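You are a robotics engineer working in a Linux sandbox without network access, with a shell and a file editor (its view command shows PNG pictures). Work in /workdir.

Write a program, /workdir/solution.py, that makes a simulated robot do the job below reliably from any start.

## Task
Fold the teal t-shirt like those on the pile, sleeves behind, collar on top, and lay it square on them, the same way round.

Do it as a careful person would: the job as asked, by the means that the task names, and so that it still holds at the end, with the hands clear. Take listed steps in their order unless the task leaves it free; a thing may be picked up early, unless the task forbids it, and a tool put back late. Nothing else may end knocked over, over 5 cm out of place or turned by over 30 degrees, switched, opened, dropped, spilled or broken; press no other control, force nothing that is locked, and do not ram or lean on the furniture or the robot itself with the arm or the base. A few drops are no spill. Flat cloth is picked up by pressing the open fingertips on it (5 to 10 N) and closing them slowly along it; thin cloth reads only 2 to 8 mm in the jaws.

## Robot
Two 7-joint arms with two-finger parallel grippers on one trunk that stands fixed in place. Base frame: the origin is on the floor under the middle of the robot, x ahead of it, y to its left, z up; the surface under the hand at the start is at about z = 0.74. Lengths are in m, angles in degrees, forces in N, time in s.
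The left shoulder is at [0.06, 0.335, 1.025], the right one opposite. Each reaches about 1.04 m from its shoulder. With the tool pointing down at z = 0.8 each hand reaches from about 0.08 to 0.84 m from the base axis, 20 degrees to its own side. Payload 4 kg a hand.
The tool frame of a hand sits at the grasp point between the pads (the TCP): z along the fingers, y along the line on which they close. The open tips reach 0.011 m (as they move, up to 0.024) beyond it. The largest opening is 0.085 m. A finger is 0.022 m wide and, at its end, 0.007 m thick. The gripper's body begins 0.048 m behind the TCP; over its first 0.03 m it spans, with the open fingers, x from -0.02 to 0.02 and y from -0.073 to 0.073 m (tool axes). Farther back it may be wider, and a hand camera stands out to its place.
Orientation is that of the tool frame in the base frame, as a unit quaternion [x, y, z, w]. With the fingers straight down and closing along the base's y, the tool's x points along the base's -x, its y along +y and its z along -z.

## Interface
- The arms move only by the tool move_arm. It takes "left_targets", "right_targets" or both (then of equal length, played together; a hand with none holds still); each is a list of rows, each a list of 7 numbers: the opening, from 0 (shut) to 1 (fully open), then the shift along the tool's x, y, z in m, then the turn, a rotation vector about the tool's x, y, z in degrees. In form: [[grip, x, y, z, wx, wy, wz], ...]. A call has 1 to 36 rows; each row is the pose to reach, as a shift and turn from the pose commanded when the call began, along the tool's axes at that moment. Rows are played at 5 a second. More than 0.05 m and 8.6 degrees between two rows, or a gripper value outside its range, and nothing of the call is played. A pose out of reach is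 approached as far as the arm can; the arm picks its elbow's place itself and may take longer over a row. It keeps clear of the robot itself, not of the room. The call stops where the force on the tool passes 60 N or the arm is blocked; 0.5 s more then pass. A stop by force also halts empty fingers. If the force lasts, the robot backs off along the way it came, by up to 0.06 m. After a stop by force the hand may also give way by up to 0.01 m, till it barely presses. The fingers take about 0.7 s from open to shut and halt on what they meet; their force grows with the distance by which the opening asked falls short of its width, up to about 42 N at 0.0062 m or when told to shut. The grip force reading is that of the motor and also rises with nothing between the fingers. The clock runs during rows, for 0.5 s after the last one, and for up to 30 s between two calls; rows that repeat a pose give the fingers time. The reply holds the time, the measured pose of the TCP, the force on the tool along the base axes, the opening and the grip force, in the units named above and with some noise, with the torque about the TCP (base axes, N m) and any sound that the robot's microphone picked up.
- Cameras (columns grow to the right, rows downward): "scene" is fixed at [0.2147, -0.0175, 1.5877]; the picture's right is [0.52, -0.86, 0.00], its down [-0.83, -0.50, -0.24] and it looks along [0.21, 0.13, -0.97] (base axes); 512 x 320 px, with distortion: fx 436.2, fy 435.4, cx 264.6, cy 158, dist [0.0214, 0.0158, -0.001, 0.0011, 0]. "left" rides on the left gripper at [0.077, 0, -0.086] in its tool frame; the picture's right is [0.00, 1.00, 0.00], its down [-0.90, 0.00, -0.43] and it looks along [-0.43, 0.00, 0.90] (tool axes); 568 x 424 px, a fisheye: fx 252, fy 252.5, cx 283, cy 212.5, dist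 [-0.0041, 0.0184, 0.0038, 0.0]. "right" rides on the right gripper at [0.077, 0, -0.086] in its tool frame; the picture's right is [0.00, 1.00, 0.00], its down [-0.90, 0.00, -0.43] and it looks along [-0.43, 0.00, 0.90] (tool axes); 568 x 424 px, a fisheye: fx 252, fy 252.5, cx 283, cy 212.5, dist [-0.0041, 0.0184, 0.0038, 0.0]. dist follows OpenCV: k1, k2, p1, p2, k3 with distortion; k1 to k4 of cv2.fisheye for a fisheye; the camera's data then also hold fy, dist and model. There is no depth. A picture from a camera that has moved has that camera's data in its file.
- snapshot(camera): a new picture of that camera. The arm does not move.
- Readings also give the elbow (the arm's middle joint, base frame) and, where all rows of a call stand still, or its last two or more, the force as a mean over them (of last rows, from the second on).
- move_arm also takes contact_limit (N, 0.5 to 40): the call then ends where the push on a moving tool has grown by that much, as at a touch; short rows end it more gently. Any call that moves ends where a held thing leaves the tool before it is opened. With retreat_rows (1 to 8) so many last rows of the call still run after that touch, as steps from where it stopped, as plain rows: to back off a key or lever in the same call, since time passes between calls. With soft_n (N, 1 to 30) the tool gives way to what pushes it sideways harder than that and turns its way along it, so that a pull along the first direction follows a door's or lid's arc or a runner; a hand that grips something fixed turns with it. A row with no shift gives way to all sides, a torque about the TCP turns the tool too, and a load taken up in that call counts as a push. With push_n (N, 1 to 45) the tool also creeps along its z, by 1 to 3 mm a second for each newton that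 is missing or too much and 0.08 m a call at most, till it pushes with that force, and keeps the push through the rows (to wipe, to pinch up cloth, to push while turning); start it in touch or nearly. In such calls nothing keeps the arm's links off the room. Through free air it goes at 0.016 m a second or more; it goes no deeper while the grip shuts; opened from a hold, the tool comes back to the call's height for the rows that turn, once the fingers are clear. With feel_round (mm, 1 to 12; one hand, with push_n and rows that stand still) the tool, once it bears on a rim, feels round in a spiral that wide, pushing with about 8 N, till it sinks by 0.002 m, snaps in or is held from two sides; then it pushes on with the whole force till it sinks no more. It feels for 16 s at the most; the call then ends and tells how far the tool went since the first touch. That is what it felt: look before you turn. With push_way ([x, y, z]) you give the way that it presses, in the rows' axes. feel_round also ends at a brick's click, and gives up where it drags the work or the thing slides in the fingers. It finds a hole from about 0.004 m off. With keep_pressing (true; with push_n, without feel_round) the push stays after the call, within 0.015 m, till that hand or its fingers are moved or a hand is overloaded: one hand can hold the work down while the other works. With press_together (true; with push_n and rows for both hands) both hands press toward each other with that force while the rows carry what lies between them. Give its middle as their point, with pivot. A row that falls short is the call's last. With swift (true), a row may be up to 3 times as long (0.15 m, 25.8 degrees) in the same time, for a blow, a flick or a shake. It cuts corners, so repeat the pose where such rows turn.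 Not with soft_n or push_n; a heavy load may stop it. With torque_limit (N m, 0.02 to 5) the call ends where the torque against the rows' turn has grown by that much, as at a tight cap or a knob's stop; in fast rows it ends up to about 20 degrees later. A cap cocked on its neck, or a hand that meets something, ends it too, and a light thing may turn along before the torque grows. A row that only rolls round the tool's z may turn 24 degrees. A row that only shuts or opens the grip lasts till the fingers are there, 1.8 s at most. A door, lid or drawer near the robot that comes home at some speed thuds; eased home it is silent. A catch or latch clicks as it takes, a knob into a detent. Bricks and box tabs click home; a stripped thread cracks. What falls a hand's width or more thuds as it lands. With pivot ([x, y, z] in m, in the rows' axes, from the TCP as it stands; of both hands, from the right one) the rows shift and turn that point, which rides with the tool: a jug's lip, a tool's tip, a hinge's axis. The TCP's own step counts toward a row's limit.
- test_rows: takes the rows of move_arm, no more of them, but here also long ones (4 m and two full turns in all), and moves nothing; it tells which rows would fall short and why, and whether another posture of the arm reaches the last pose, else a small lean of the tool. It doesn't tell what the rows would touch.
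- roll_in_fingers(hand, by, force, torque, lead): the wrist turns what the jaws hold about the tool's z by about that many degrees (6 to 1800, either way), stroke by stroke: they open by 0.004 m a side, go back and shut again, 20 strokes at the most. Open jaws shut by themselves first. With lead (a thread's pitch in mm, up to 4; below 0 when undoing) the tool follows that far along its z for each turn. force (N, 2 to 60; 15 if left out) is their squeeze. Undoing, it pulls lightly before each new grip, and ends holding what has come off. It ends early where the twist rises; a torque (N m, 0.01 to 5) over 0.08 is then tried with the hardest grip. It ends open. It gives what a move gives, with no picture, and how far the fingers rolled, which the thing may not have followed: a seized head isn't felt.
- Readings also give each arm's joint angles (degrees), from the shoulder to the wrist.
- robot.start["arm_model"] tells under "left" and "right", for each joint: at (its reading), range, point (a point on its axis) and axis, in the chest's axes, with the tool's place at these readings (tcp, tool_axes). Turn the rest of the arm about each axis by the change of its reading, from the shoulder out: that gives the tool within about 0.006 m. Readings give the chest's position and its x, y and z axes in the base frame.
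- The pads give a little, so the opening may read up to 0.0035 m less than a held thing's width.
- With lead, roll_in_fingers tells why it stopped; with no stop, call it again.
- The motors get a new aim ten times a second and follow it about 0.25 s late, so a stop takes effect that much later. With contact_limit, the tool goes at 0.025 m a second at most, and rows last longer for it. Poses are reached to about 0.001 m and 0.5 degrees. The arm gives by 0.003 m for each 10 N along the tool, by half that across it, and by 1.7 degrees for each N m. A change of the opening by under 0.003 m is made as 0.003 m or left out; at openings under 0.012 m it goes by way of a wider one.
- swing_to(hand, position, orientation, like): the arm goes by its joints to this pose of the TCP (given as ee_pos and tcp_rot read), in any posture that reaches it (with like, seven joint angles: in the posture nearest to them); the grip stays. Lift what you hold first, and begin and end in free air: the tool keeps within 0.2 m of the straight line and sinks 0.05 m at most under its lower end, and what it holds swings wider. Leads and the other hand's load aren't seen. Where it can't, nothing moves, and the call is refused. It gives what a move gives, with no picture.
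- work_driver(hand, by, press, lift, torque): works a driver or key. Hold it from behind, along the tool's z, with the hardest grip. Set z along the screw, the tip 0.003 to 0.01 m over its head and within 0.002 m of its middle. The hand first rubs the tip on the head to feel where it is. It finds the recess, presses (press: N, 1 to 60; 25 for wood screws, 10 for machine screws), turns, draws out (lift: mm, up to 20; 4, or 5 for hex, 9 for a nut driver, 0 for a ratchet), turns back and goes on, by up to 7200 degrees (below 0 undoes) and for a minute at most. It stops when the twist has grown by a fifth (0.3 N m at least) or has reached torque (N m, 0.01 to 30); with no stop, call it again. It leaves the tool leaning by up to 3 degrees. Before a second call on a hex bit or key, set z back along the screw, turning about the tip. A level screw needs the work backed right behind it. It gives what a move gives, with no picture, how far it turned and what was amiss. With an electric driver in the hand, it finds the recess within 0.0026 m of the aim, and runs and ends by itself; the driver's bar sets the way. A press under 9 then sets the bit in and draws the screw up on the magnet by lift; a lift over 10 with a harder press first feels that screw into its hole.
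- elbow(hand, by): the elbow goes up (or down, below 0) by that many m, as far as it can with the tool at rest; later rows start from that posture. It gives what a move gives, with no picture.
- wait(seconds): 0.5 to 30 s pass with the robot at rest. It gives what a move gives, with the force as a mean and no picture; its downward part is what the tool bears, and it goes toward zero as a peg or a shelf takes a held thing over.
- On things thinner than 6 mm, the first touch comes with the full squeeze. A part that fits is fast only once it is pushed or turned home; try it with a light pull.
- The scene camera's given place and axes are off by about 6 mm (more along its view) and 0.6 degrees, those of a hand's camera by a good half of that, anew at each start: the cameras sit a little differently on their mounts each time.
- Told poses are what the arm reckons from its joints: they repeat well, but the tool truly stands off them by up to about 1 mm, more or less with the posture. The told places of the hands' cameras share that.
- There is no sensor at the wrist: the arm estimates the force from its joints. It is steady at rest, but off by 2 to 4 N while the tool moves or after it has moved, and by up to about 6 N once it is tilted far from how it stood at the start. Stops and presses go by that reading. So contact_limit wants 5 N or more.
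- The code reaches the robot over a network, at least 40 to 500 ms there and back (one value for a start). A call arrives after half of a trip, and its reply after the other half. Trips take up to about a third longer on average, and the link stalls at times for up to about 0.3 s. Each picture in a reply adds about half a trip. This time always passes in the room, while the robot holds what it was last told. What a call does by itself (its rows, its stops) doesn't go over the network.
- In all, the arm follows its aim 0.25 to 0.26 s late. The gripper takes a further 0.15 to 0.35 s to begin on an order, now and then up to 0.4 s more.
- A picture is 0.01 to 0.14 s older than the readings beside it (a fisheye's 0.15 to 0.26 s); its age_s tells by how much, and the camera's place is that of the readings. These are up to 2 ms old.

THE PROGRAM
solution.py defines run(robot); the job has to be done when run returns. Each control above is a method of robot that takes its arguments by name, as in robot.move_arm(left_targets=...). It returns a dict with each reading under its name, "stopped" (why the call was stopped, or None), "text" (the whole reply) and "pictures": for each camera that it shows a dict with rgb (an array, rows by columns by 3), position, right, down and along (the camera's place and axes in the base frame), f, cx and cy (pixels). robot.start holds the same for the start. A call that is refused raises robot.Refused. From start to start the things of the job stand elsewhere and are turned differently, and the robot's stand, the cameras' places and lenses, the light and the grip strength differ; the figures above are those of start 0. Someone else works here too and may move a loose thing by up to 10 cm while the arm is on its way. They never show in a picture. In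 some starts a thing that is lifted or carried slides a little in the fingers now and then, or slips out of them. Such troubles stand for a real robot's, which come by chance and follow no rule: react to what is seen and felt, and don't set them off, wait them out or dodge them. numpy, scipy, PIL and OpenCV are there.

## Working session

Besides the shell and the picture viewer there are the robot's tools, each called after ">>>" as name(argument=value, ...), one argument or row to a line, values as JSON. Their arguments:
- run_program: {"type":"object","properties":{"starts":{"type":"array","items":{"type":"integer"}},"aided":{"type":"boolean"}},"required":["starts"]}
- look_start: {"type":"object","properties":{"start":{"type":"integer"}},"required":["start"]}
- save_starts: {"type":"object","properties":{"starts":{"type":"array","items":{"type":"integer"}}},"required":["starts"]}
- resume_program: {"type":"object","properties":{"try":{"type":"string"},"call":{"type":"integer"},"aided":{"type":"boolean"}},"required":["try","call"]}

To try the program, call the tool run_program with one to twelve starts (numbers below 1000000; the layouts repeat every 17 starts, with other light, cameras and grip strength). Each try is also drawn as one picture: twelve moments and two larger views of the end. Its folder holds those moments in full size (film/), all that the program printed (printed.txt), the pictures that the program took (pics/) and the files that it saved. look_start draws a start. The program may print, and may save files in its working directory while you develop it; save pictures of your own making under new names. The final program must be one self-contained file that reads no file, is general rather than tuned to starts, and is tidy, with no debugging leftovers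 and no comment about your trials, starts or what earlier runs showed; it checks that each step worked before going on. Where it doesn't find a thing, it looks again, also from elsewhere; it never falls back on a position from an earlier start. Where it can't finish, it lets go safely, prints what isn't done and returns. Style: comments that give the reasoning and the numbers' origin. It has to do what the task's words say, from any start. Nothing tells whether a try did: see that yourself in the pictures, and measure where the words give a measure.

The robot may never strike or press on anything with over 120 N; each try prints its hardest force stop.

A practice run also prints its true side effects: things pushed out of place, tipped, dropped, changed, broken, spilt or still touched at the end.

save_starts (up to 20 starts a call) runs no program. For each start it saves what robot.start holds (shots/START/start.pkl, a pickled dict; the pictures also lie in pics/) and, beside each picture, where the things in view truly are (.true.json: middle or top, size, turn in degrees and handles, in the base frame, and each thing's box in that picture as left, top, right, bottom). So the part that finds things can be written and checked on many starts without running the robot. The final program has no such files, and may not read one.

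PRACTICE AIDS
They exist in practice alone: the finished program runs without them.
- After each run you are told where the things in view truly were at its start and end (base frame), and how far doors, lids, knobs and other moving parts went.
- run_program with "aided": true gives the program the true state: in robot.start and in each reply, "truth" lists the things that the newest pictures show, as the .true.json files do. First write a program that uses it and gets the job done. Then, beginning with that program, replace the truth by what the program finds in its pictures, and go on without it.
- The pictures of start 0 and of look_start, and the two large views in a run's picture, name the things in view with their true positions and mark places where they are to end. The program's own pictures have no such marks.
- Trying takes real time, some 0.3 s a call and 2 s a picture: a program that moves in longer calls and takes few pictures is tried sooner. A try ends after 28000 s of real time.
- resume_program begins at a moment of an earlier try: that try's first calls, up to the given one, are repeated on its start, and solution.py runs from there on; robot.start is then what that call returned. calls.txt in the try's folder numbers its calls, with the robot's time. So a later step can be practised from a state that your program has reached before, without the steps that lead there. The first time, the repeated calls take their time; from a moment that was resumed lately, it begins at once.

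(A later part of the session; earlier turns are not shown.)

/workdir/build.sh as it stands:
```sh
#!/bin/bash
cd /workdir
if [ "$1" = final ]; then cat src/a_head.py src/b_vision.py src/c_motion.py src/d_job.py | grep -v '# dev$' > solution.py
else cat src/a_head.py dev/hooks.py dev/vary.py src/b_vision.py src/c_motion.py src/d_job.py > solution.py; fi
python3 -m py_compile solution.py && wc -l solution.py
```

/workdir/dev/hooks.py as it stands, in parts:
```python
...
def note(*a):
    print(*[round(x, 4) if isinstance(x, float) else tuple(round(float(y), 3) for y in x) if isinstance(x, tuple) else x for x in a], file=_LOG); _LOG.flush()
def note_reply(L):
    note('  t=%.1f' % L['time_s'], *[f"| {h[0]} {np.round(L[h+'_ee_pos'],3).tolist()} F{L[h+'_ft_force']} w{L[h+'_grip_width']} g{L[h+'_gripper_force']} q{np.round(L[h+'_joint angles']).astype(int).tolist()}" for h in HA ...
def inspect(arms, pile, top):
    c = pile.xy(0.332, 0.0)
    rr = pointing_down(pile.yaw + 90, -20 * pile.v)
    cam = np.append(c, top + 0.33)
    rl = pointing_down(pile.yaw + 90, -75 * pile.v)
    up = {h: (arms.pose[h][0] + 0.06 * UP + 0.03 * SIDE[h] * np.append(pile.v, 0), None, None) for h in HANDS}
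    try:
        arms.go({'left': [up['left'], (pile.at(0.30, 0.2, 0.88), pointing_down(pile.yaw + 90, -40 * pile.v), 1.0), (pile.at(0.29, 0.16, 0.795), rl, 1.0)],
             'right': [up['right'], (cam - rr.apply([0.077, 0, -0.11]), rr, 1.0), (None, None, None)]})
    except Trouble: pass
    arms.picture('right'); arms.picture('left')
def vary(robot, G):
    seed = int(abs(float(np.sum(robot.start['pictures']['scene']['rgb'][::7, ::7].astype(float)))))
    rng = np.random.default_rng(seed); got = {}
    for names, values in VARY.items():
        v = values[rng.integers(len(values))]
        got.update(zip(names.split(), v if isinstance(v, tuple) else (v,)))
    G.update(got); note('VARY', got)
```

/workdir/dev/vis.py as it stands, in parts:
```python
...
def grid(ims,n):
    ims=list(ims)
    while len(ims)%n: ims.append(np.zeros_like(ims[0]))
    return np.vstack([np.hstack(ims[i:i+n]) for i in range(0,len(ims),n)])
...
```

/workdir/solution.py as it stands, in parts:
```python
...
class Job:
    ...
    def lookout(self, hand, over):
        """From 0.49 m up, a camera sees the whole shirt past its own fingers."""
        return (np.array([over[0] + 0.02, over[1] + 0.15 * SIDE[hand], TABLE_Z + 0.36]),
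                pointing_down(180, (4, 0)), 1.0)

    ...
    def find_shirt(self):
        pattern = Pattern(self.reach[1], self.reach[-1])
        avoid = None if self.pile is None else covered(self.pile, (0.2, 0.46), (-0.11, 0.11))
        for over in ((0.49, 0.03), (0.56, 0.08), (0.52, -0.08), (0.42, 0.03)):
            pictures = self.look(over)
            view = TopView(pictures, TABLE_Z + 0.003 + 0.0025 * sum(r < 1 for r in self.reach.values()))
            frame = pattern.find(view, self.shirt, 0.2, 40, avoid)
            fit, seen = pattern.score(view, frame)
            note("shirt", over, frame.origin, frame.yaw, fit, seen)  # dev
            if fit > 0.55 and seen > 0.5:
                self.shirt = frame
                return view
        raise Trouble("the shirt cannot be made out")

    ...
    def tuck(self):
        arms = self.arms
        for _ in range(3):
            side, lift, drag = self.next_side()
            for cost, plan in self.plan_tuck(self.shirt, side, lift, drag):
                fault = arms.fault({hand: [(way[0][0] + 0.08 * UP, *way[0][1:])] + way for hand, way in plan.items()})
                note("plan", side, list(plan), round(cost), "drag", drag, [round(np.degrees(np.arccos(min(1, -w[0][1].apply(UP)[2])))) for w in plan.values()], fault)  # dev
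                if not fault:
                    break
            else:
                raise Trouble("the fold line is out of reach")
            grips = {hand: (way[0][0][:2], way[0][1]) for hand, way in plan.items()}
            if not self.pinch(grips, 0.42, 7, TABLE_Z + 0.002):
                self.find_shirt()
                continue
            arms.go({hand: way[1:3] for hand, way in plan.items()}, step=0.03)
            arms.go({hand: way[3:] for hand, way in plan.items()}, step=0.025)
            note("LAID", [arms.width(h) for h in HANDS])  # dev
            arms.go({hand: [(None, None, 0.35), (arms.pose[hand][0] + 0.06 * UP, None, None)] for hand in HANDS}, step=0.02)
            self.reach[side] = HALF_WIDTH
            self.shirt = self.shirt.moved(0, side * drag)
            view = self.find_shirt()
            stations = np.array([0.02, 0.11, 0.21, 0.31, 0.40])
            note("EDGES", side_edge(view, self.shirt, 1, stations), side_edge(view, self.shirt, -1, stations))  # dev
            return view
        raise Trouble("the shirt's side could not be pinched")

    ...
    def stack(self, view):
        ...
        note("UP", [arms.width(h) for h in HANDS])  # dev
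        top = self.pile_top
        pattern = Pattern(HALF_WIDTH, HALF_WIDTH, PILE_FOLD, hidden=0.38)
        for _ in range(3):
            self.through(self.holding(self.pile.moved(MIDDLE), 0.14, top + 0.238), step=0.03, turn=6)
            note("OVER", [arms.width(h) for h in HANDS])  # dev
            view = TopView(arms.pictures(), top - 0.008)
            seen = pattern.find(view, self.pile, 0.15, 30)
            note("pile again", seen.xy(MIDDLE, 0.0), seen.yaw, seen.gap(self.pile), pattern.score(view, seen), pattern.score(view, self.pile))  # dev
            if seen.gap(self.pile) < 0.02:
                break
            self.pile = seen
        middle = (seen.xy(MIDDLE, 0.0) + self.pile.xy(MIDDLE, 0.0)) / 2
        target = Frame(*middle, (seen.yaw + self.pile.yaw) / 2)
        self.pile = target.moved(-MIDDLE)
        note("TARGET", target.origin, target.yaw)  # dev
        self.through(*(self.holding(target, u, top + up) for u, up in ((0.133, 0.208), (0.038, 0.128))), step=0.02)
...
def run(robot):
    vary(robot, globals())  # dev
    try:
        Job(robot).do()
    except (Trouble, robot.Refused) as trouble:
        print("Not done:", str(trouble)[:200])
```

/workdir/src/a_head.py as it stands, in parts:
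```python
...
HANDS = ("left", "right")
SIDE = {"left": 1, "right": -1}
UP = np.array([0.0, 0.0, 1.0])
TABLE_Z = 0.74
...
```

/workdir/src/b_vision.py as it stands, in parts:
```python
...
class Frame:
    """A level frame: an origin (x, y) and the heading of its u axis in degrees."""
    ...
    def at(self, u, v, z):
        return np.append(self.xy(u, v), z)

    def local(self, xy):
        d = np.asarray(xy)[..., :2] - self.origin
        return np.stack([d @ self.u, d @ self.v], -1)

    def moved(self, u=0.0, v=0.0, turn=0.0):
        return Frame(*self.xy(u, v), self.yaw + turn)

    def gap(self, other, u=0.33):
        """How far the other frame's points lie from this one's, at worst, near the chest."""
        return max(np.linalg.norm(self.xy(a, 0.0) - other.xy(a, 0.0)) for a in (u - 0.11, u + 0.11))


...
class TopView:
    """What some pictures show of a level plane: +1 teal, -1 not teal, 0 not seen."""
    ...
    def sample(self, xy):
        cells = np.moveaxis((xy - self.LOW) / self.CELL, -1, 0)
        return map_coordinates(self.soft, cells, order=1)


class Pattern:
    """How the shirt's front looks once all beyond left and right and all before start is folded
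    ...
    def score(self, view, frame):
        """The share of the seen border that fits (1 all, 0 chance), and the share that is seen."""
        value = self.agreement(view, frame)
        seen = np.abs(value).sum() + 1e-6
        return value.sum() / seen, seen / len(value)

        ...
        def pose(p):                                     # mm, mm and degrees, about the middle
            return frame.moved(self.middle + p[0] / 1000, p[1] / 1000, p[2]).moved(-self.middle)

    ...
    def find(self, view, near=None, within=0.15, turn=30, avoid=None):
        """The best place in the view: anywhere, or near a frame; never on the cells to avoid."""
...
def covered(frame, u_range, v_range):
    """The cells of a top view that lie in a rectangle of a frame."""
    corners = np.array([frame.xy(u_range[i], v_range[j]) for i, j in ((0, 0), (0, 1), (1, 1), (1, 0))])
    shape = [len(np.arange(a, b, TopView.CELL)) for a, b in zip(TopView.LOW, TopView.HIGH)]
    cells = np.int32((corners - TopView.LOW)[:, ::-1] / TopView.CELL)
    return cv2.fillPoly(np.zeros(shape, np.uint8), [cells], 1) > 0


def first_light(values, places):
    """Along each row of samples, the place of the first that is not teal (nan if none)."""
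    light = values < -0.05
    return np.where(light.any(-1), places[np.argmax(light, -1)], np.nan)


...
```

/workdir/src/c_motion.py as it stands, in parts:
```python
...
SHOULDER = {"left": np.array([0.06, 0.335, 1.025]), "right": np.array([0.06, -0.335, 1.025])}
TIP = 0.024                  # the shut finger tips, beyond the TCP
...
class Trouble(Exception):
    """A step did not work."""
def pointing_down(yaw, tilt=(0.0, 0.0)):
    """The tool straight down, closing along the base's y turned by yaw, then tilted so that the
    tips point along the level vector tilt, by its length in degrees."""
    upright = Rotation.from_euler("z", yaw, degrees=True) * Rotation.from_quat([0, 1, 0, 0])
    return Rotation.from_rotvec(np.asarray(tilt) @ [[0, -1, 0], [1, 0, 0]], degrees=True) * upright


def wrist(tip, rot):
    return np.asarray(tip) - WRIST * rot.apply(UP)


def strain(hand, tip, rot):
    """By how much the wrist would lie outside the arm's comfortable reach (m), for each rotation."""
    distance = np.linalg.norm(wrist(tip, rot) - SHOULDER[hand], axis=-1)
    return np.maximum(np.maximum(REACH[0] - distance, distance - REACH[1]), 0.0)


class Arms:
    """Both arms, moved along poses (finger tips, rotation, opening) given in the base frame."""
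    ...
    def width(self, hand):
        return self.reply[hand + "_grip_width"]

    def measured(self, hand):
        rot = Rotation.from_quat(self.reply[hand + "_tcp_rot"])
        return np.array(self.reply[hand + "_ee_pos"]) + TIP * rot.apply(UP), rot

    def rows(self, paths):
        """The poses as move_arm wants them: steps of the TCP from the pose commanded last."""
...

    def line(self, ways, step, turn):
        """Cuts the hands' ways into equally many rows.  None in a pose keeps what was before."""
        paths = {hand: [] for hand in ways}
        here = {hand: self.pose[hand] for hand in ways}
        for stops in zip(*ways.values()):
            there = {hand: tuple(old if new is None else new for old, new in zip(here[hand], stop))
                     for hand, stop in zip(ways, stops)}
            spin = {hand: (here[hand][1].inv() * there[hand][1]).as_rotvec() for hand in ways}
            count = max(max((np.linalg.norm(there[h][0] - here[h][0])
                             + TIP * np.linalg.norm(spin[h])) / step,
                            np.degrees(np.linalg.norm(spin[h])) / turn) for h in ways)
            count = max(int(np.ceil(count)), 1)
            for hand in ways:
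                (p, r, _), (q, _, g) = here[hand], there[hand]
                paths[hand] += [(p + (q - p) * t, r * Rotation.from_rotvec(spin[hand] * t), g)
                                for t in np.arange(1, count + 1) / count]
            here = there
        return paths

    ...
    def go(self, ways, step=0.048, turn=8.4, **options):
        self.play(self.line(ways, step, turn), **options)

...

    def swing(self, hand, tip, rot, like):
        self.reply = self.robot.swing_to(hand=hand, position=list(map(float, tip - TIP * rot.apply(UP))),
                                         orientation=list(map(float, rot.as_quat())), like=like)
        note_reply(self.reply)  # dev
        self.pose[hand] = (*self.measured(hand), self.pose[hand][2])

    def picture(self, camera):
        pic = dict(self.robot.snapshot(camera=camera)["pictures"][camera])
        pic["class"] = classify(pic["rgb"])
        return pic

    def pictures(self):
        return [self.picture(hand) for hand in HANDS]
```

View /tmp/a.png

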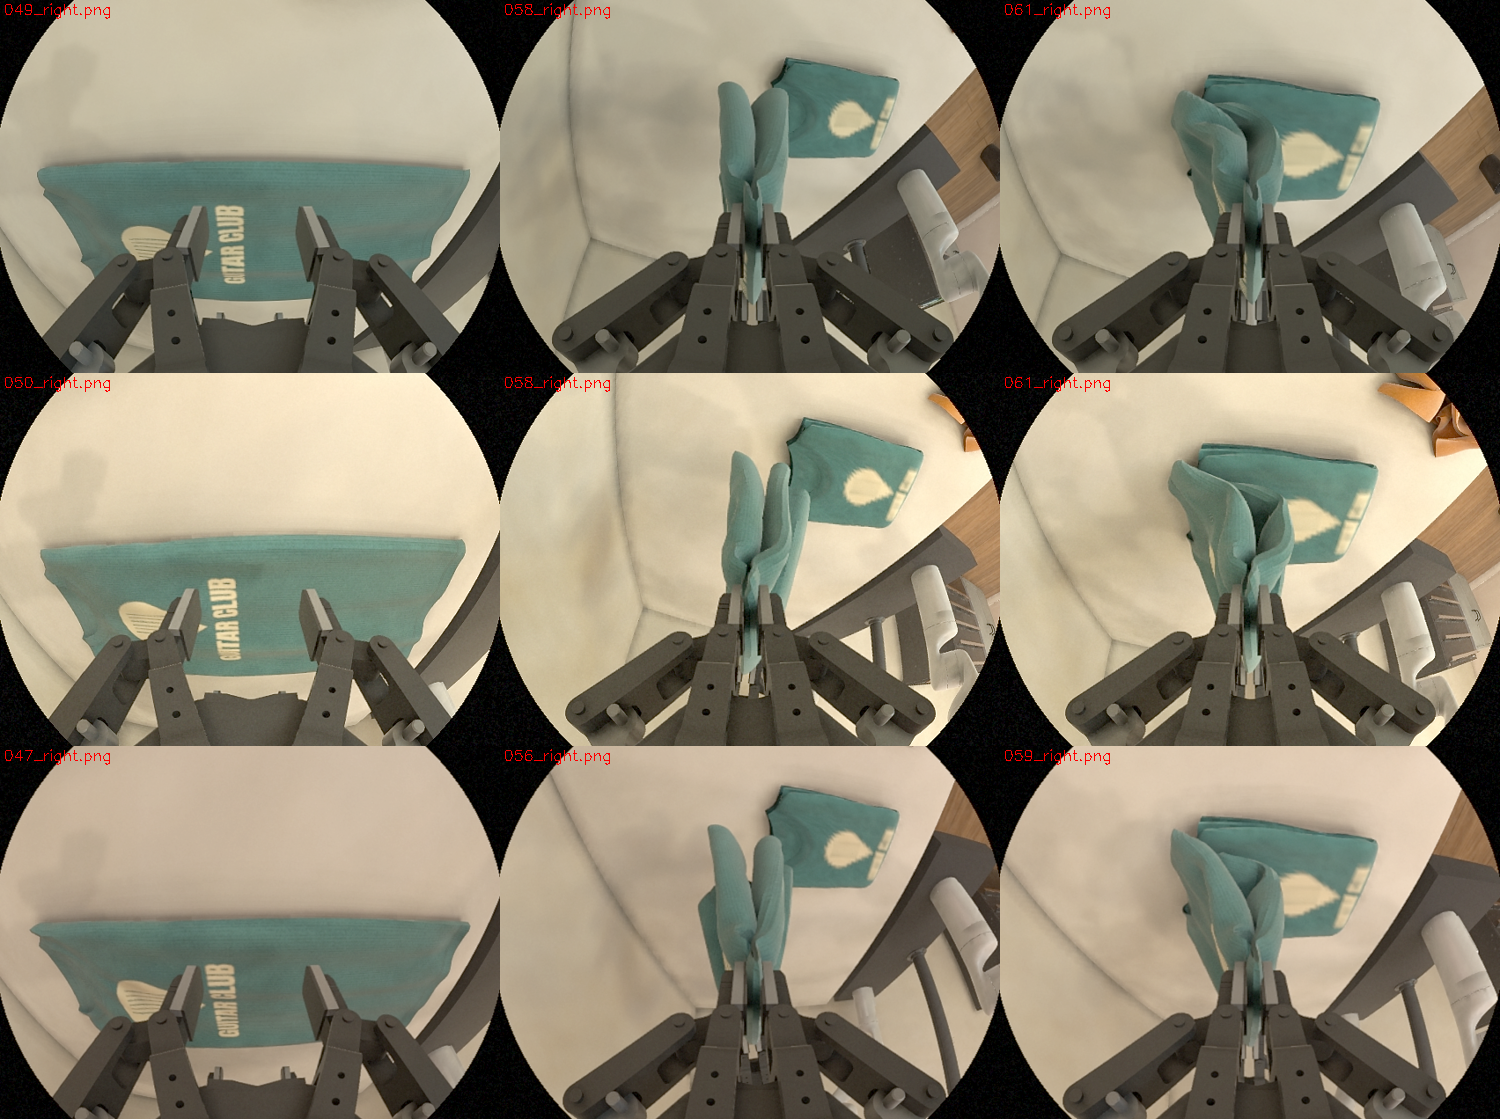

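```bash
cd /workdir; cp -r src old/src_008
cat > src/d_job.py <<'EOF'


# ---------------------------------------------------------------------------------- the job

# The shirts on the pile, measured like the open one: 0.176 wide, and folded across 0.222 from
# the hem, so that their middle is 0.332 from it.
HALF_WIDTH, PILE_FOLD, MIDDLE = 0.088, 0.222, 0.332

# A side fold is pinched a finger's width inside the hem and the shoulder seam (u, v).  It is a
# little narrower at the shoulder, which spreads again while the shirt hangs.
RIDGE_ENDS = ((0.02, 0.089), (0.407, 0.085))
LIFTS = (((0.18, 0.174), (0.165, 0.142)), ((0.162, 0.156), (0.147, 0.124)))

CROSS_FOLD = 0.215           # 7 mm before the pile's fold: the turn of the layers takes that up
GRIP_SPAN = 0.066            # each hand's distance from the centre line: on the tucked flaps
PINCH_LEAN, CARRY_LEAN = 8, 28
CROSS_OPEN = 0.64
PULL = 0.002
SWEEP = 0
LAYING = ((0.141, 0.208), (0.046, 0.128), (-0.044, 0.048), (-0.080, 0.017))

# Wrists in the middle of their last joint's range, which puts the cameras on the far side.
POSTURE = {"left": [4, 21, -25, 68, 10, 89, -26], "right": [12, 25, -25, 63, 12, 91, -34]}
# Turning and leaning the left hand swings its elbow out toward the wall: begin with it inboard.
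ELBOW_IN = [26, 22, 14, 95, -19, 61, 80]
TABLE_MIDDLE = (0.49, 0.03)


class Job:
    def __init__(self, robot):
        self.arms = Arms(robot)
        self.shirt = self.pile = self.pile_top = None
        self.tucked = []                                 # the sides (1 left, -1 right) done

    # ------------------------------------------------------------------------------ finding

    def lookout(self, hand, over):
        """From 0.49 m up, a camera sees the whole shirt past its own fingers."""
        return (np.array([over[0] + 0.02, over[1] + 0.15 * SIDE[hand], TABLE_Z + 0.36]),
                pointing_down(180, (4, 0)), 1.0)

    def shirt_model(self, pictures, tucked):
        """The pattern of the shirt with these sides tucked in, and a view at its height."""
        return (Pattern(*(HALF_WIDTH if side in tucked else 1.0 for side in (1, -1))),
                TopView(pictures, TABLE_Z + 0.003 + 0.0025 * len(tucked)))

    def find_shirt(self, tucked):
        """Finds the shirt, from other places if need be, and returns the view of it."""
        avoid = None if self.pile is None else covered(self.pile, (0.2, 0.46), (-0.11, 0.11))
        for shift in ((0, 0), (0.08, 0.05), (0.03, -0.12), (-0.08, 0)):
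            self.arms.rise(TABLE_Z + 0.12)
            self.arms.through({hand: self.lookout(hand, np.add(TABLE_MIDDLE, shift)) for hand in HANDS})
            pattern, view = self.shirt_model(self.arms.pictures(), tucked)
            frame = pattern.find(view, self.shirt, 0.25, 45, avoid)
            fit, seen = pattern.score(view, frame)
            note("shirt", shift, frame.origin, frame.yaw, fit, seen)  # dev
            if fit > 0.5 and seen > 0.5:
                self.shirt = frame
                return view
        raise Trouble("the shirt cannot be made out")

    def shirt_is_still_there(self):
        pattern, view = self.shirt_model(self.arms.pictures(), self.tucked)
        frame = pattern.find(view, self.shirt, 0.12, 20)
        note("HOVER", frame.gap(self.shirt), pattern.score(view, frame), pattern.score(view, self.shirt))  # dev
        return frame.gap(self.shirt) < 0.018

    def find_pile(self):
        """Finds the pile from afar, feels how high it is, and places it from straight above."""
        arms = self.arms
        pattern = Pattern(HALF_WIDTH, HALF_WIDTH, PILE_FOLD)
        avoid = covered(self.shirt, (0.1, 0.45), (-0.15, 0.15))
        for y in (TABLE_MIDDLE[1], -0.2, -0.4):
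            tip, rot, _ = self.lookout("right", (TABLE_MIDDLE[0], y))
            arms.through({"right": (tip, rot, 1.0)})
            view = TopView([arms.picture("right")], TABLE_Z + 0.035)
            rough = pattern.find(view, avoid=avoid)
            note("rough", rough.xy(MIDDLE, 0.0), rough.yaw, pattern.score(view, rough))  # dev
            if pattern.score(view, rough)[0] < 0.45:
                continue
            # Shut finger tips come down slowly from above any likely pile, at a light touch.
            arms.through({"right": (rough.at(MIDDLE, 0.0, TABLE_Z + 0.14), rot, 0.0)})
            arms.through({"right": (rough.at(MIDDLE, 0.0, TABLE_Z + 0.005), rot, 0.0)}, contact_limit=6)
            note("touch", arms.measured("right")[0], arms.reply["stopped"], arms.reply["right_ft_force"])  # dev
            top = arms.measured("right")[0][2]
            above = np.append(rough.xy(MIDDLE, 0.0) - (0.03, 0.0), top + 0.26)
            arms.through({"right": (arms.pose["right"][0] + 0.04 * UP, rot, 0.0)}, {"right": (above, rot, 1.0)})
            view = TopView([arms.picture("right")], top - 0.008)    # its edges are rounded off
            frame = pattern.find(view, rough)
            note("pile", frame.xy(MIDDLE, 0.0), frame.yaw, top, pattern.score(view, frame))  # dev
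            if top > TABLE_Z + 0.012 and pattern.score(view, frame)[0] > 0.6:
                self.pile, self.pile_top = frame, top
                return
        raise Trouble("the pile cannot be made out")

    # ------------------------------------------------------------------------------ holding

    def pinch(self, grips, opening, least, z):
        """Pinches a loop of cloth at each hand's (place, rotation).  False, with nothing held,
        if the shirt has been moved or less than least comes into the jaws."""
        arms = self.arms

        def above(hands, height):
            # The height is that of the leaning fingers' lowest corner: 0.011 m is half their width.
            return {hand: (np.append(xy, z + height + 0.011 * abs(rot.apply([1, 0, 0])[2])
                                     + opening * 0.05 * abs(rot.apply([0, 1, 0])[2])), rot, opening)
                    for hand, (xy, rot) in grips.items() if hand in hands}

        arms.through(above(HANDS, 0.08), above(HANDS, 0.035), above(HANDS, 0.035))
        if not self.shirt_is_still_there():
            return False
        empty = HANDS
        for force in (7.5, 10):
            arms.through(above(empty, 0.003))
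            # Four rows for the push to build up, then closing in steps gathers all the layers.
            closing = [opening] * 4 + list(np.linspace(opening, 0.17, 5)[1:]) + [0.0, 0.0]
            arms.play({hand: [(*arms.pose[hand][:2], g) for g in closing] for hand in empty}, push_n=force)
            note("PINCH", [(arms.width(h), arms.reply[h + "_gripper_force"]) for h in HANDS])  # dev
            empty = [hand for hand in HANDS if arms.width(hand) < least]
            if not empty:
                return True
            arms.through(above(empty, 0.02), above(empty, 0.02), step=0.01)
        self.let_go()
        return False

    def carry(self, *stops, **pace):
        """Moves with the cloth.  False if a hand has lost it: empty jaws read under 1.5 mm."""
        try:
            self.arms.through(*stops, **pace)
        except Trouble:
            if min(map(self.arms.width, HANDS)) > 0.0015:
                raise
        note("HELD", [self.arms.width(h) for h in HANDS])  # dev
        return min(map(self.arms.width, HANDS)) > 0.0015

    def let_go(self):
        arms = self.arms
        arms.through({hand: (None, None, 0.35) for hand in HANDS},
                     {hand: (arms.pose[hand][0] + 0.06 * UP, None, None) for hand in HANDS}, step=0.02)

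    # ------------------------------------------------------------------------------ the sides

    def plan_tuck(self, shirt, side, lift, drag=0.0):
        """Both ways of sharing out the fold line's ends, as (cost, stops), the better first."""
        steps = ([(0, 0), (0.01, 0.03)]
                 + [(inward - drag, up) for inward, up in (*lift, (0.03, 0.037), (-0.01, 0.012))])
        # Once lifted, each hand pulls 4 mm outward along the line to keep it straight.
        ways = [[shirt.at(u + taut * (up > 0), side * (v - inward), TABLE_Z + up) for inward, up in steps]
                for (u, v), taut in zip(RIDGE_ENDS, (-0.004, 0.004))]
        # A hand leans only along the line, so that both fingers touch, and only for its reach.
        leans = np.arange(-20, 46, 2)
        rots = pointing_down(shirt.yaw + 180, np.outer(leans, shirt.u))
        plans = []
        for near, far in (HANDS, HANDS[::-1]):
            stops, cost = [{} for _ in steps], 0.0
            for hand, way in zip((near, far), ways):
                prices = abs(leans) + 3000 * np.max([strain(hand, tip, rots) for tip in way], axis=0)
                cost += prices.min()
                for stop, tip in zip(stops, way):
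                    stop[hand] = (tip, rots[int(np.argmin(prices))], 0.0)
            # Seen from above, the far arm passes the near wrist: 0.2 m is ample, 0.12 m tight.
            room = 1.0
            for stop in stops:
                p, q = (wrist(*stop[hand][:2])[:2] - SHOULDER[far][:2] for hand in (near, far))
                room = min(room, SIDE[near] * (q[0] * p[1] - q[1] * p[0]) / np.linalg.norm(q))
            plans.append((cost + 400 * max(0.2 - room, 0) + 3000 * max(0.12 - room, 0), stops))
        return sorted(plans, key=lambda plan: plan[0])

    def next_side(self):
        """The side to tuck next, and how far to drag the shirt that way while doing so, which
        brings one that lies far to the side into the reach of both arms."""
        if self.tucked:
            return -self.tucked[0], 0.0

        def cost(choice):
            side, drag = choice
            return (400 * drag + self.plan_tuck(self.shirt, side, LIFTS[0], drag)[0][0]
                    + self.plan_tuck(self.shirt.moved(0, side * drag), -side, LIFTS[1])[0][0])

        return min(((side, drag) for side in (1, -1) for drag in np.arange(0, 0.19, 0.02)), key=cost)

    def tuck(self):
        """Folds one side and its sleeve behind the shirt.  Returns a view of the result."""
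        arms = self.arms
        side, drag = self.next_side()
        for _ in range(4):
            for _, stops in self.plan_tuck(self.shirt, side, LIFTS[len(self.tucked)], drag):
                hover = {hand: (tip + 0.08 * UP, rot, g) for hand, (tip, rot, g) in stops[0].items()}
                note("plan", side, list(hover), "drag", drag, [round(np.degrees(np.arccos(min(1, -w[1].apply(UP)[2])))) for w in hover.values()], arms.fault(hover, *stops))  # dev
                if not arms.fault(hover, *stops):
                    break
            else:
                raise Trouble("the fold line is out of reach")
            # Doubled, the shirt's two layers read 2.5 mm or more.
            if not self.pinch({hand: (tip[:2], rot) for hand, (tip, rot, _) in stops[0].items()},
                              0.42, 0.002, TABLE_Z + 0.002):
                self.find_shirt(self.tucked)
                side, drag = self.next_side()
                continue
            if not (self.carry(*stops[1:3], step=0.03) and self.carry(*stops[3:], step=0.025)):
                arms.through(stops[-1], step=0.025)      # put down what is still held
            self.let_go()
            view = self.find_shirt(self.tucked + [side])
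            stations = np.array([0.02, 0.11, 0.21, 0.31, 0.40])  # dev
            note("EDGES", side_edge(view, self.shirt, 1, stations), side_edge(view, self.shirt, -1, stations))  # dev
            note_truth(self, side)  # dev
            outside = teal_share(view, self.shirt, (0.0, 0.42), side * (HALF_WIDTH + np.array([0.015, 0.035])))
            note("OUTSIDE", outside)  # dev
            if outside < 0.05:
                self.tucked.append(side)
                return view
            drag = 0.0
        raise Trouble("a side of the shirt would not stay behind it")

    # ------------------------------------------------------------------------------ the stack

    def across(self, frame, hand, lean, back=0.0):
        """The tool closing along the shirt, its wrist leaning out to its own side and back."""
        return (Rotation.from_rotvec(np.multiply.outer(-back, np.append(frame.v, 0)), degrees=True)
                * pointing_down(frame.yaw + 90, np.multiply.outer(-SIDE[hand] * lean, frame.v)))

    def holding(self, frame, u, z):
        """Both hands holding the cross fold at u and z, leaning more only where reach needs it."""
        lean, back = (grid.ravel() for grid in np.meshgrid(np.arange(CARRY_LEAN, 66, 1.5),
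                                                           np.arange(-30, 41, 1.5)))
        # The loop's middle, 0.01 m up the fingers, keeps its place; 2 mm more keep the fold taut.
        v = GRIP_SPAN + PULL - 0.01 * (np.sin(np.radians(lean)) - np.sin(np.radians(PINCH_LEAN)))
        stop = {}
        for hand in HANDS:
            rots = self.across(frame, hand, lean, back)
            tips = np.column_stack([frame.xy(u, SIDE[hand] * v), np.full(len(v), z)])
            best = int(np.argmin((lean - CARRY_LEAN) ** 2 + 2 * back ** 2 + 1e5 * strain(hand, tips, rots)))
            stop[hand] = (tips[best], rots[best], 0.0)
            note("   lean", hand, lean[best], back[best])  # dev
        return stop

    def pick_up(self, view):
        """Lifts the strip by its cross fold, so that its halves hang back to back."""
        arms = self.arms
        for _ in range(3):
            stations = CROSS_FOLD + np.arange(-0.04, 0.041, 0.02)
            left, right = (np.median(side_edge(view, self.shirt, side, stations)) for side in (1, -1))
            strip = self.shirt.moved(CROSS_FOLD, np.clip((left - right) / 2, -0.015, 0.015))
            grips = {hand: (strip.xy(0.0, SIDE[hand] * GRIP_SPAN), self.across(strip, hand, PINCH_LEAN))
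                     for hand in HANDS}
            ready = {hand: (strip.at(0, 0.11 * SIDE[hand], TABLE_Z + 0.21), grips[hand][1], CROSS_OPEN)
                     for hand in HANDS}
            arms.swing("left", *ready["left"][:2], ELBOW_IN)
            arms.through(ready)
            # With the flaps there are twice as many layers as in a side fold.
            if self.pinch(grips, CROSS_OPEN, 0.005, TABLE_Z + 0.006):
                break
            view = self.find_shirt(self.tucked)
        else:
            raise Trouble("the folded sides could not be pinched")
        if not self.carry({hand: (arms.pose[hand][0] + 0.03 * UP, None, 0.0) for hand in HANDS},
                          self.holding(strip, 0.1, TABLE_Z + 0.19),
                          self.holding(strip, 0.1, self.pile_top + 0.238), step=0.03):
            raise Trouble("the shirt slipped while it was lifted")

    def lay_on_pile(self):
        arms, top = self.arms, self.pile_top
        pattern = Pattern(HALF_WIDTH, HALF_WIDTH, PILE_FOLD, hidden=0.38)
        for _ in range(3):
            if not self.carry(self.holding(self.pile.moved(MIDDLE), 0.147, top + 0.238), step=0.03, turn=6):
                raise Trouble("the shirt slipped on the way to the pile")
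            view = TopView(arms.pictures(), top - 0.008)
            seen = pattern.find(view, self.pile)
            note("pile again", seen.xy(MIDDLE, 0.0), seen.yaw, seen.gap(self.pile), pattern.score(view, seen), pattern.score(view, self.pile))  # dev
            if seen.gap(self.pile) < 0.02:
                break
            self.pile = seen
        target = Frame(*(seen.xy(MIDDLE, 0.0) + self.pile.xy(MIDDLE, 0.0)) / 2, (seen.yaw + self.pile.yaw) / 2)
        self.pile = target.moved(-MIDDLE)
        note("TARGET", target.origin, target.yaw)  # dev
        self.carry(*(self.holding(target, u, top + up) for u, up in LAYING), step=0.02)
        ahead = np.append(target.u, 0)
        steps = [[(0, 0, 0.3), (-0.01, 0.004, 0.5), (-0.055, 0.008, 0.5), (-0.055, 0.06, 0.5)],
                 [(0, 0, 0.3), (-0.012, 0.008, 0.5), (-0.05, 0.02, 0.5), (-0.05, 0.06, 0.5)],
                 [(0, 0, 0.3), (-0.018, 0.004, 0.7), (-0.04, 0.022, 0.7), (-0.04, 0.06, 0.7)]][SWEEP]
        arms.through(*({hand: (arms.pose[hand][0] + u * ahead + up * UP, None, g) for hand in HANDS}
                       for u, up, g in steps), step=0.01)

    def do(self):
        for hand in HANDS:
            self.arms.swing(hand, *self.lookout(hand, TABLE_MIDDLE)[:2], POSTURE[hand])
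        self.find_shirt([])
        self.find_pile()
        self.tuck()
        view = self.tuck()
        if ONLY_TUCKS: return  # dev
        self.pick_up(view)
        self.lay_on_pile()
        inspect(self.arms, self.pile, self.pile_top)  # dev


def run(robot):
    vary(robot, globals())  # dev
    try:
        Job(robot).do()
    except (Trouble, robot.Refused) as trouble:
        print("Not done:", str(trouble)[:200])
EOF
python3 - <<'EOF'
p='src/c_motion.py'; s=open(p).read()
a=s.index("    def line(self"); b=s.index("    def swing(self")
s=s[:a]+'''    def cut(self, stops, step, turn):
        """Cuts the way through the stops, each {hand: pose}, into rows of at most step (m) and
        turn (degrees).  None in a pose keeps what was before."""
        here = {hand: self.pose[hand] for hand in stops[0]}
        paths = {hand: [] for hand in here}
        for stop in stops:
            there = {hand: tuple(old if new is None else new for old, new in zip(here[hand], stop[hand]))
                     for hand in here}
            spin = {hand: (here[hand][1].inv() * there[hand][1]).as_rotvec() for hand in here}
            count = max(max((np.linalg.norm(there[h][0] - here[h][0]) + TIP * np.linalg.norm(spin[h])) / step,
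                            np.degrees(np.linalg.norm(spin[h])) / turn) for h in here)
            count = max(int(np.ceil(count)), 1)
            for hand in here:
                (p, r, _), (q, _, g) = here[hand], there[hand]
                paths[hand] += [(p + (q - p) * t, r * Rotation.from_rotvec(spin[hand] * t), g)
                                for t in np.arange(1, count + 1) / count]
            here = there
        return paths

    def play(self, paths, **options):
        """Plays the rows.  It is trouble if the hands stop short, unless they were to touch."""
        for first in range(0, len(next(iter(paths.values()))), 36):
            part = {hand: path[first:first + 36] for hand, path in paths.items()}
            self.reply = self.robot.move_arm(**self.rows(part), **options)
            note_reply(self.reply)  # dev
            stopped, short = self.reply["stopped"], False
            for hand, path in part.items():
                tip, rot = self.measured(hand)
                shift, turn = np.linalg.norm(tip - path[-1][0]), (rot.inv() * path[-1][1]).magnitude()
                # A stop, a push or a pose out of reach leaves the arm commanded to where it is.
                exact = shift < 0.003 and turn < 0.02 and not stopped and not options
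                self.pose[hand] = path[-1] if exact else (tip, rot, path[-1][2])
                short |= not options and (shift > 0.012 or turn > 0.08)
            if short or (stopped and "contact_limit" not in options):
                note("NOT ARRIVED", self.reply["text"])  # dev
                raise Trouble(stopped or "a pose was out of reach")

    def through(self, *stops, step=0.048, turn=8.4, **options):
        self.play(self.cut(stops, step, turn), **options)

    def rise(self, z):
        """Takes the hands straight up to at least this height."""
        if min(self.pose[hand][0][2] for hand in HANDS) < z:
            self.through({hand: (np.maximum(self.pose[hand][0], [-9, -9, z]), None, None) for hand in HANDS})

    def fault(self, *stops):
        """What the robot has against a way through these stops, or None."""
        text = self.robot.test_rows(**self.rows(self.cut(stops, 1.0, 90)))["text"]
        return text if "short" in text else None

'''+s[b:]
open(p,'w').write(s)
p='src/b_vision.py'; s=open(p).read()
a=s.index("def first_light")
s=s[:a]+'''def teal_share(view, frame, u_range, v_range):
    """The share of a rectangle of a frame that is seen to be teal."""
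    u, v = np.meshgrid(np.linspace(*u_range, 60), np.linspace(*v_range, 60))
    return np.mean(view.sample(frame.xy(u, v)) > 0.2)


def side_edge(view, frame, side, stations):
    """How far the cloth reaches to one side of the centre line at each station along it."""
    out = np.arange(0.062, 0.30, 0.001)                  # begins beside the print
    u, v = np.meshgrid(stations, side * out, indexing="ij")
    return out[np.argmax(view.sample(frame.xy(u, v)) < -0.05, axis=-1)]
'''
open(p,'w').write(s)
p='dev/hooks.py'; s=open(p).read()
a=s.index("        arms.go({'left'"); b=s.index("    except Trouble")
s=s[:a]+'''        arms.through(up, {'left': (pile.at(0.30, 0.2, 0.88), pointing_down(pile.yaw + 90, -40 * pile.v), 1.0), 'right': (cam - rr.apply([0.077, 0, -0.11]), rr, 1.0)},
                     {'left': (pile.at(0.29, 0.16, 0.795), rl, 1.0), 'right': (None, None, None)})
'''+s[b:]
s+='''
def note_truth(job, side):
    if 'truth' not in job.arms.robot.start: return
    for t in job.arms.robot.snapshot(camera='scene').get('truth', []):
        if t['name'] == 'teal t-shirt':
            note('TRUTH', side, t['top_z'], t['lies_open'], *[np.r_[job.shirt.local(p), p[2] - 0.74].round(3) for p in t['own_corners']])
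'''
s=s.replace("    rng = np.random.default_rng(seed); got = {}\n","    rng = np.random.default_rng(seed); got = {}; k = layout(robot)\n")
s=s.replace("        v = values[rng.integers(len(values))]\n","        v = values[k] if isinstance(values, dict) else values[rng.integers(len(values))]\n")
s=s.replace("        got.update(zip(names.split(), v if isinstance(v, tuple) else (v,)))","        got.update(zip(names.split(), v if ' ' in names else (v,)))")
import pickle,numpy as np
E=[np.round(np.r_[(d:=pickle.load(open(f'shots/{k}/start.pkl','rb')))['left_ee_pos'],d['right_ee_pos']],3).tolist() for k in range(17)]
s+=f'''def layout(robot):
    E = {E}
    d = np.linalg.norm(np.array(E) - np.r_[robot.start['left_ee_pos'], robot.start['right_ee_pos']], axis=1)
    note('LAYOUT', int(np.argmin(d)), float(d.min()))
    return int(np.argmin(d))
'''
open(p,'w').write(s)
EOF
cat > dev/vary.py <<'EOF'
ONLY_TUCKS = True
_A = [((0.18, 0.195), (0.135, 0.145)), ((0.21, 0.205), (0.14, 0.135)), ((0.16, 0.205), (0.11, 0.14)), ((0.21, 0.20), (0.20, 0.155), (0.135, 0.13))]
_B = [((0.17, 0.175), (0.13, 0.135)), ((0.20, 0.175), (0.135, 0.125)), ((0.185, 0.195), (0.135, 0.14))]
VARY = {'LIFTS': {k: (_A[i % 4], _B[i % 3]) for i, k in enumerate([0, 2, 3, 4, 5, 7, 8, 9, 10, 11, 13, 14, 1, 6, 12, 15, 16])}}
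EOF
./build.sh; python3 - <<'EOF'
import re
for k in (119,120,121):
    print(open(f'/workdir/runs/008_start{k}/calls.txt').read()[:300])
EOF
ls runs/008_start119
```

```text
673 solution.py
1 9.6 s swing_to
2 19.6 s swing_to
3 20.6 s move_arm
4 20.8 s snapshot
5 21.2 s snapshot
6 21.7 s snapshot
7 24.5 s move_arm
8 24.7 s snapshot
9 25.1 s test_rows
10 28.2 s move_arm
11 28.4 s snapshot
12 28.8 s snapshot
13 29.8 s move_arm
14 38.8 s move_arm
15 41.4 s move_arm
16 44.4 s move_arm
17 46
1 6.5 s swing_to
2 16.3 s swing_to
3 17.5 s move_arm
4 17.8 s snapshot
5 18.2 s snapshot
6 18.9 s snapshot
7 21.6 s move_arm
8 21.9 s snapshot
9 22.5 s test_rows
10 26.0 s move_arm
11 26.3 s snapshot
12 26.8 s snapshot
13 28.0 s move_arm
14 37.8 s move_arm
15 40.0 s move_arm
16 43.0 s move_arm
17 45
1 9.8 s swing_to
2 19.9 s swing_to
3 21.1 s move_arm
4 21.5 s snapshot
5 22.0 s snapshot
6 22.8 s snapshot
7 25.8 s move_arm
8 26.1 s snapshot
9 26.8 s test_rows
10 31.3 s move_arm
11 31.7 s snapshot
12 32.2 s snapshot
13 33.5 s move_arm
14 42.2 s move_arm
15 45.2 s move_arm
16 48.4 s move_arm
17 50
calls.txt
film
film.png
log.txt
pics
printed.txt
solution.py
```

```bash
cd /workdir; ls; cat build.sh; cat src/a_head.py; cat dev/hooks.py; cat dev/vary.py
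```

```text
__pycache__
build.sh
dev
old
pics
runs
shots
solution.py
src
start0
#!/bin/bash
cd /workdir
if [ "$1" = final ]; then cat src/a_head.py src/b_vision.py src/c_motion.py src/d_job.py | grep -v '# dev$' > solution.py
else cat src/a_head.py dev/hooks.py dev/vary.py src/b_vision.py src/c_motion.py src/d_job.py > solution.py; fi
python3 -m py_compile solution.py && wc -l solution.py
import cv2
import numpy as np
from scipy.ndimage import map_coordinates
from scipy.optimize import minimize
from scipy.spatial.transform import Rotation

HANDS = ("left", "right")
SIDE = {"left": 1, "right": -1}
UP = np.array([0.0, 0.0, 1.0])
TABLE_Z = 0.74

# The shirt, measured in top-down pictures: u runs from the middle of the hem to the collar, v to
# the shirt's left in the picture.  Each list is the half with v >= 0.
OUTLINE = [(0, 0), (0, 0.166), (0.260, 0.167), (0.248, 0.206), (0.334, 0.257), (0.404, 0.140),
           (0.432, 0.070), (0.446, 0.053), (0.434, 0.028), (0.431, 0)]
EMBLEM = [(0.255, 0), (0.292, 0.029), (0.312, 0.037), (0.331, 0.032), (0.343, 0.017), (0.346, 0)]
LETTERING = [(0.224, 0), (0.224, 0.055), (0.246, 0.055), (0.246, 0)]

_LOG = open('log.txt', 'w')
np.set_printoptions(precision=4, suppress=True, linewidth=200, legacy='1.25')
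def note(*a):
    print(*[round(x, 4) if isinstance(x, float) else tuple(round(float(y), 3) for y in x) if isinstance(x, tuple) else x for x in a], file=_LOG); _LOG.flush()
def note_reply(L):
    note('  t=%.1f' % L['time_s'], *[f"| {h[0]} {np.round(L[h+'_ee_pos'],3).tolist()} F{L[h+'_ft_force']} w{L[h+'_grip_width']} g{L[h+'_gripper_force']} q{np.round(L[h+'_joint angles']).astype(int).tolist()}" for h in HANDS], "E%.2f" % L['left_elbow'][1], L['stopped'] or '', *[l for l in L['text'].split('\n') if 'sound' in l or 'short' in l or 'left the' in l or 'slip' in l or 'leant' in l])
def inspect(arms, pile, top):
    c = pile.xy(0.332, 0.0)
    rr = pointing_down(pile.yaw + 90, -20 * pile.v)
    cam = np.append(c, top + 0.33)
    rl = pointing_down(pile.yaw + 90, -75 * pile.v)
    up = {h: (arms.pose[h][0] + 0.06 * UP + 0.03 * SIDE[h] * np.append(pile.v, 0), None, None) for h in HANDS}
    try:
        arms.through(up, {'left': (pile.at(0.30, 0.2, 0.88), pointing_down(pile.yaw + 90, -40 * pile.v), 1.0), 'right': (cam - rr.apply([0.077, 0, -0.11]), rr, 1.0)},
                     {'left': (pile.at(0.29, 0.16, 0.795), rl, 1.0), 'right': (None, None, None)})
    except Trouble: pass
    arms.picture('right'); arms.picture('left')
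def vary(robot, G):
    seed = int(abs(float(np.sum(robot.start['pictures']['scene']['rgb'][::7, ::7].astype(float)))))
    rng = np.random.default_rng(seed); got = {}; k = layout(robot)
    for names, values in VARY.items():
        v = values[k] if isinstance(values, dict) else values[rng.integers(len(values))]
        got.update(zip(names.split(), v if ' ' in names else (v,)))
    G.update(got); note('VARY', got)

def note_truth(job, side):
    if 'truth' not in job.arms.robot.start: return
    for t in job.arms.robot.snapshot(camera='scene').get('truth', []):
        if t['name'] == 'teal t-shirt':
            note('TRUTH', side, t['top_z'], t['lies_open'], *[np.r_[job.shirt.local(p), p[2] - 0.74].round(3) for p in t['own_corners']])
def layout(robot):
    E = [[0.428, 0.168, 1.063, 0.429, -0.167, 1.071], [0.51, 0.363, 1.048, 0.454, -0.075, 1.051], [0.569, 0.308, 0.988, 0.439, -0.136, 1.081], [0.492, 0.232, 1.015, 0.5, -0.214, 1.026], [0.509, 0.189, 0.999, 0.513, -0.182, 0.995], [0.513, 0.18, 0.981, 0.564, -0.288, 0.985], [0.506, 0.198, 1.052, 0.518, -0.164, 0.976], [0.495, 0.222, 0.976, 0.504, -0.202, 0.992], [0.504, 0.203, 0.998, 0.489, -0.238, 1.011], [0.432, 0.156, 1.067, 0.484, -0.247, 1.004], [0.468, 0.275, 1.032, 0.448, -0.1, 1.056], [0.501, 0.211, 0.981, 0.485, -0.246, 1.067], [0.48, 0.255, 1.071, 0.517, -0.166, 1.028], [0.458, 0.294, 1.07, 0.511, -0.184, 1.043], [0.489, 0.236, 1.056, 0.441, -0.13, 1.08], [0.556, 0.29, 0.983, 0.432, -0.158, 1.07], [0.512, 0.18, 1.001, 0.503, -0.207, 0.999]]
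    d = np.linalg.norm(np.array(E) - np.r_[robot.start['left_ee_pos'], robot.start['right_ee_pos']], axis=1)
    note('LAYOUT', int(np.argmin(d)), float(d.min()))
    return int(np.argmin(d))
ONLY_TUCKS = True
_A = [((0.18, 0.195), (0.135, 0.145)), ((0.21, 0.205), (0.14, 0.135)), ((0.16, 0.205), (0.11, 0.14)), ((0.21, 0.20), (0.20, 0.155), (0.135, 0.13))]
_B = [((0.17, 0.175), (0.13, 0.135)), ((0.20, 0.175), (0.135, 0.125)), ((0.185, 0.195), (0.135, 0.14))]
VARY = {'LIFTS': {k: (_A[i % 4], _B[i % 3]) for i, k in enumerate([0, 2, 3, 4, 5, 7, 8, 9, 10, 11, 13, 14, 1, 6, 12, 15, 16])}}
```

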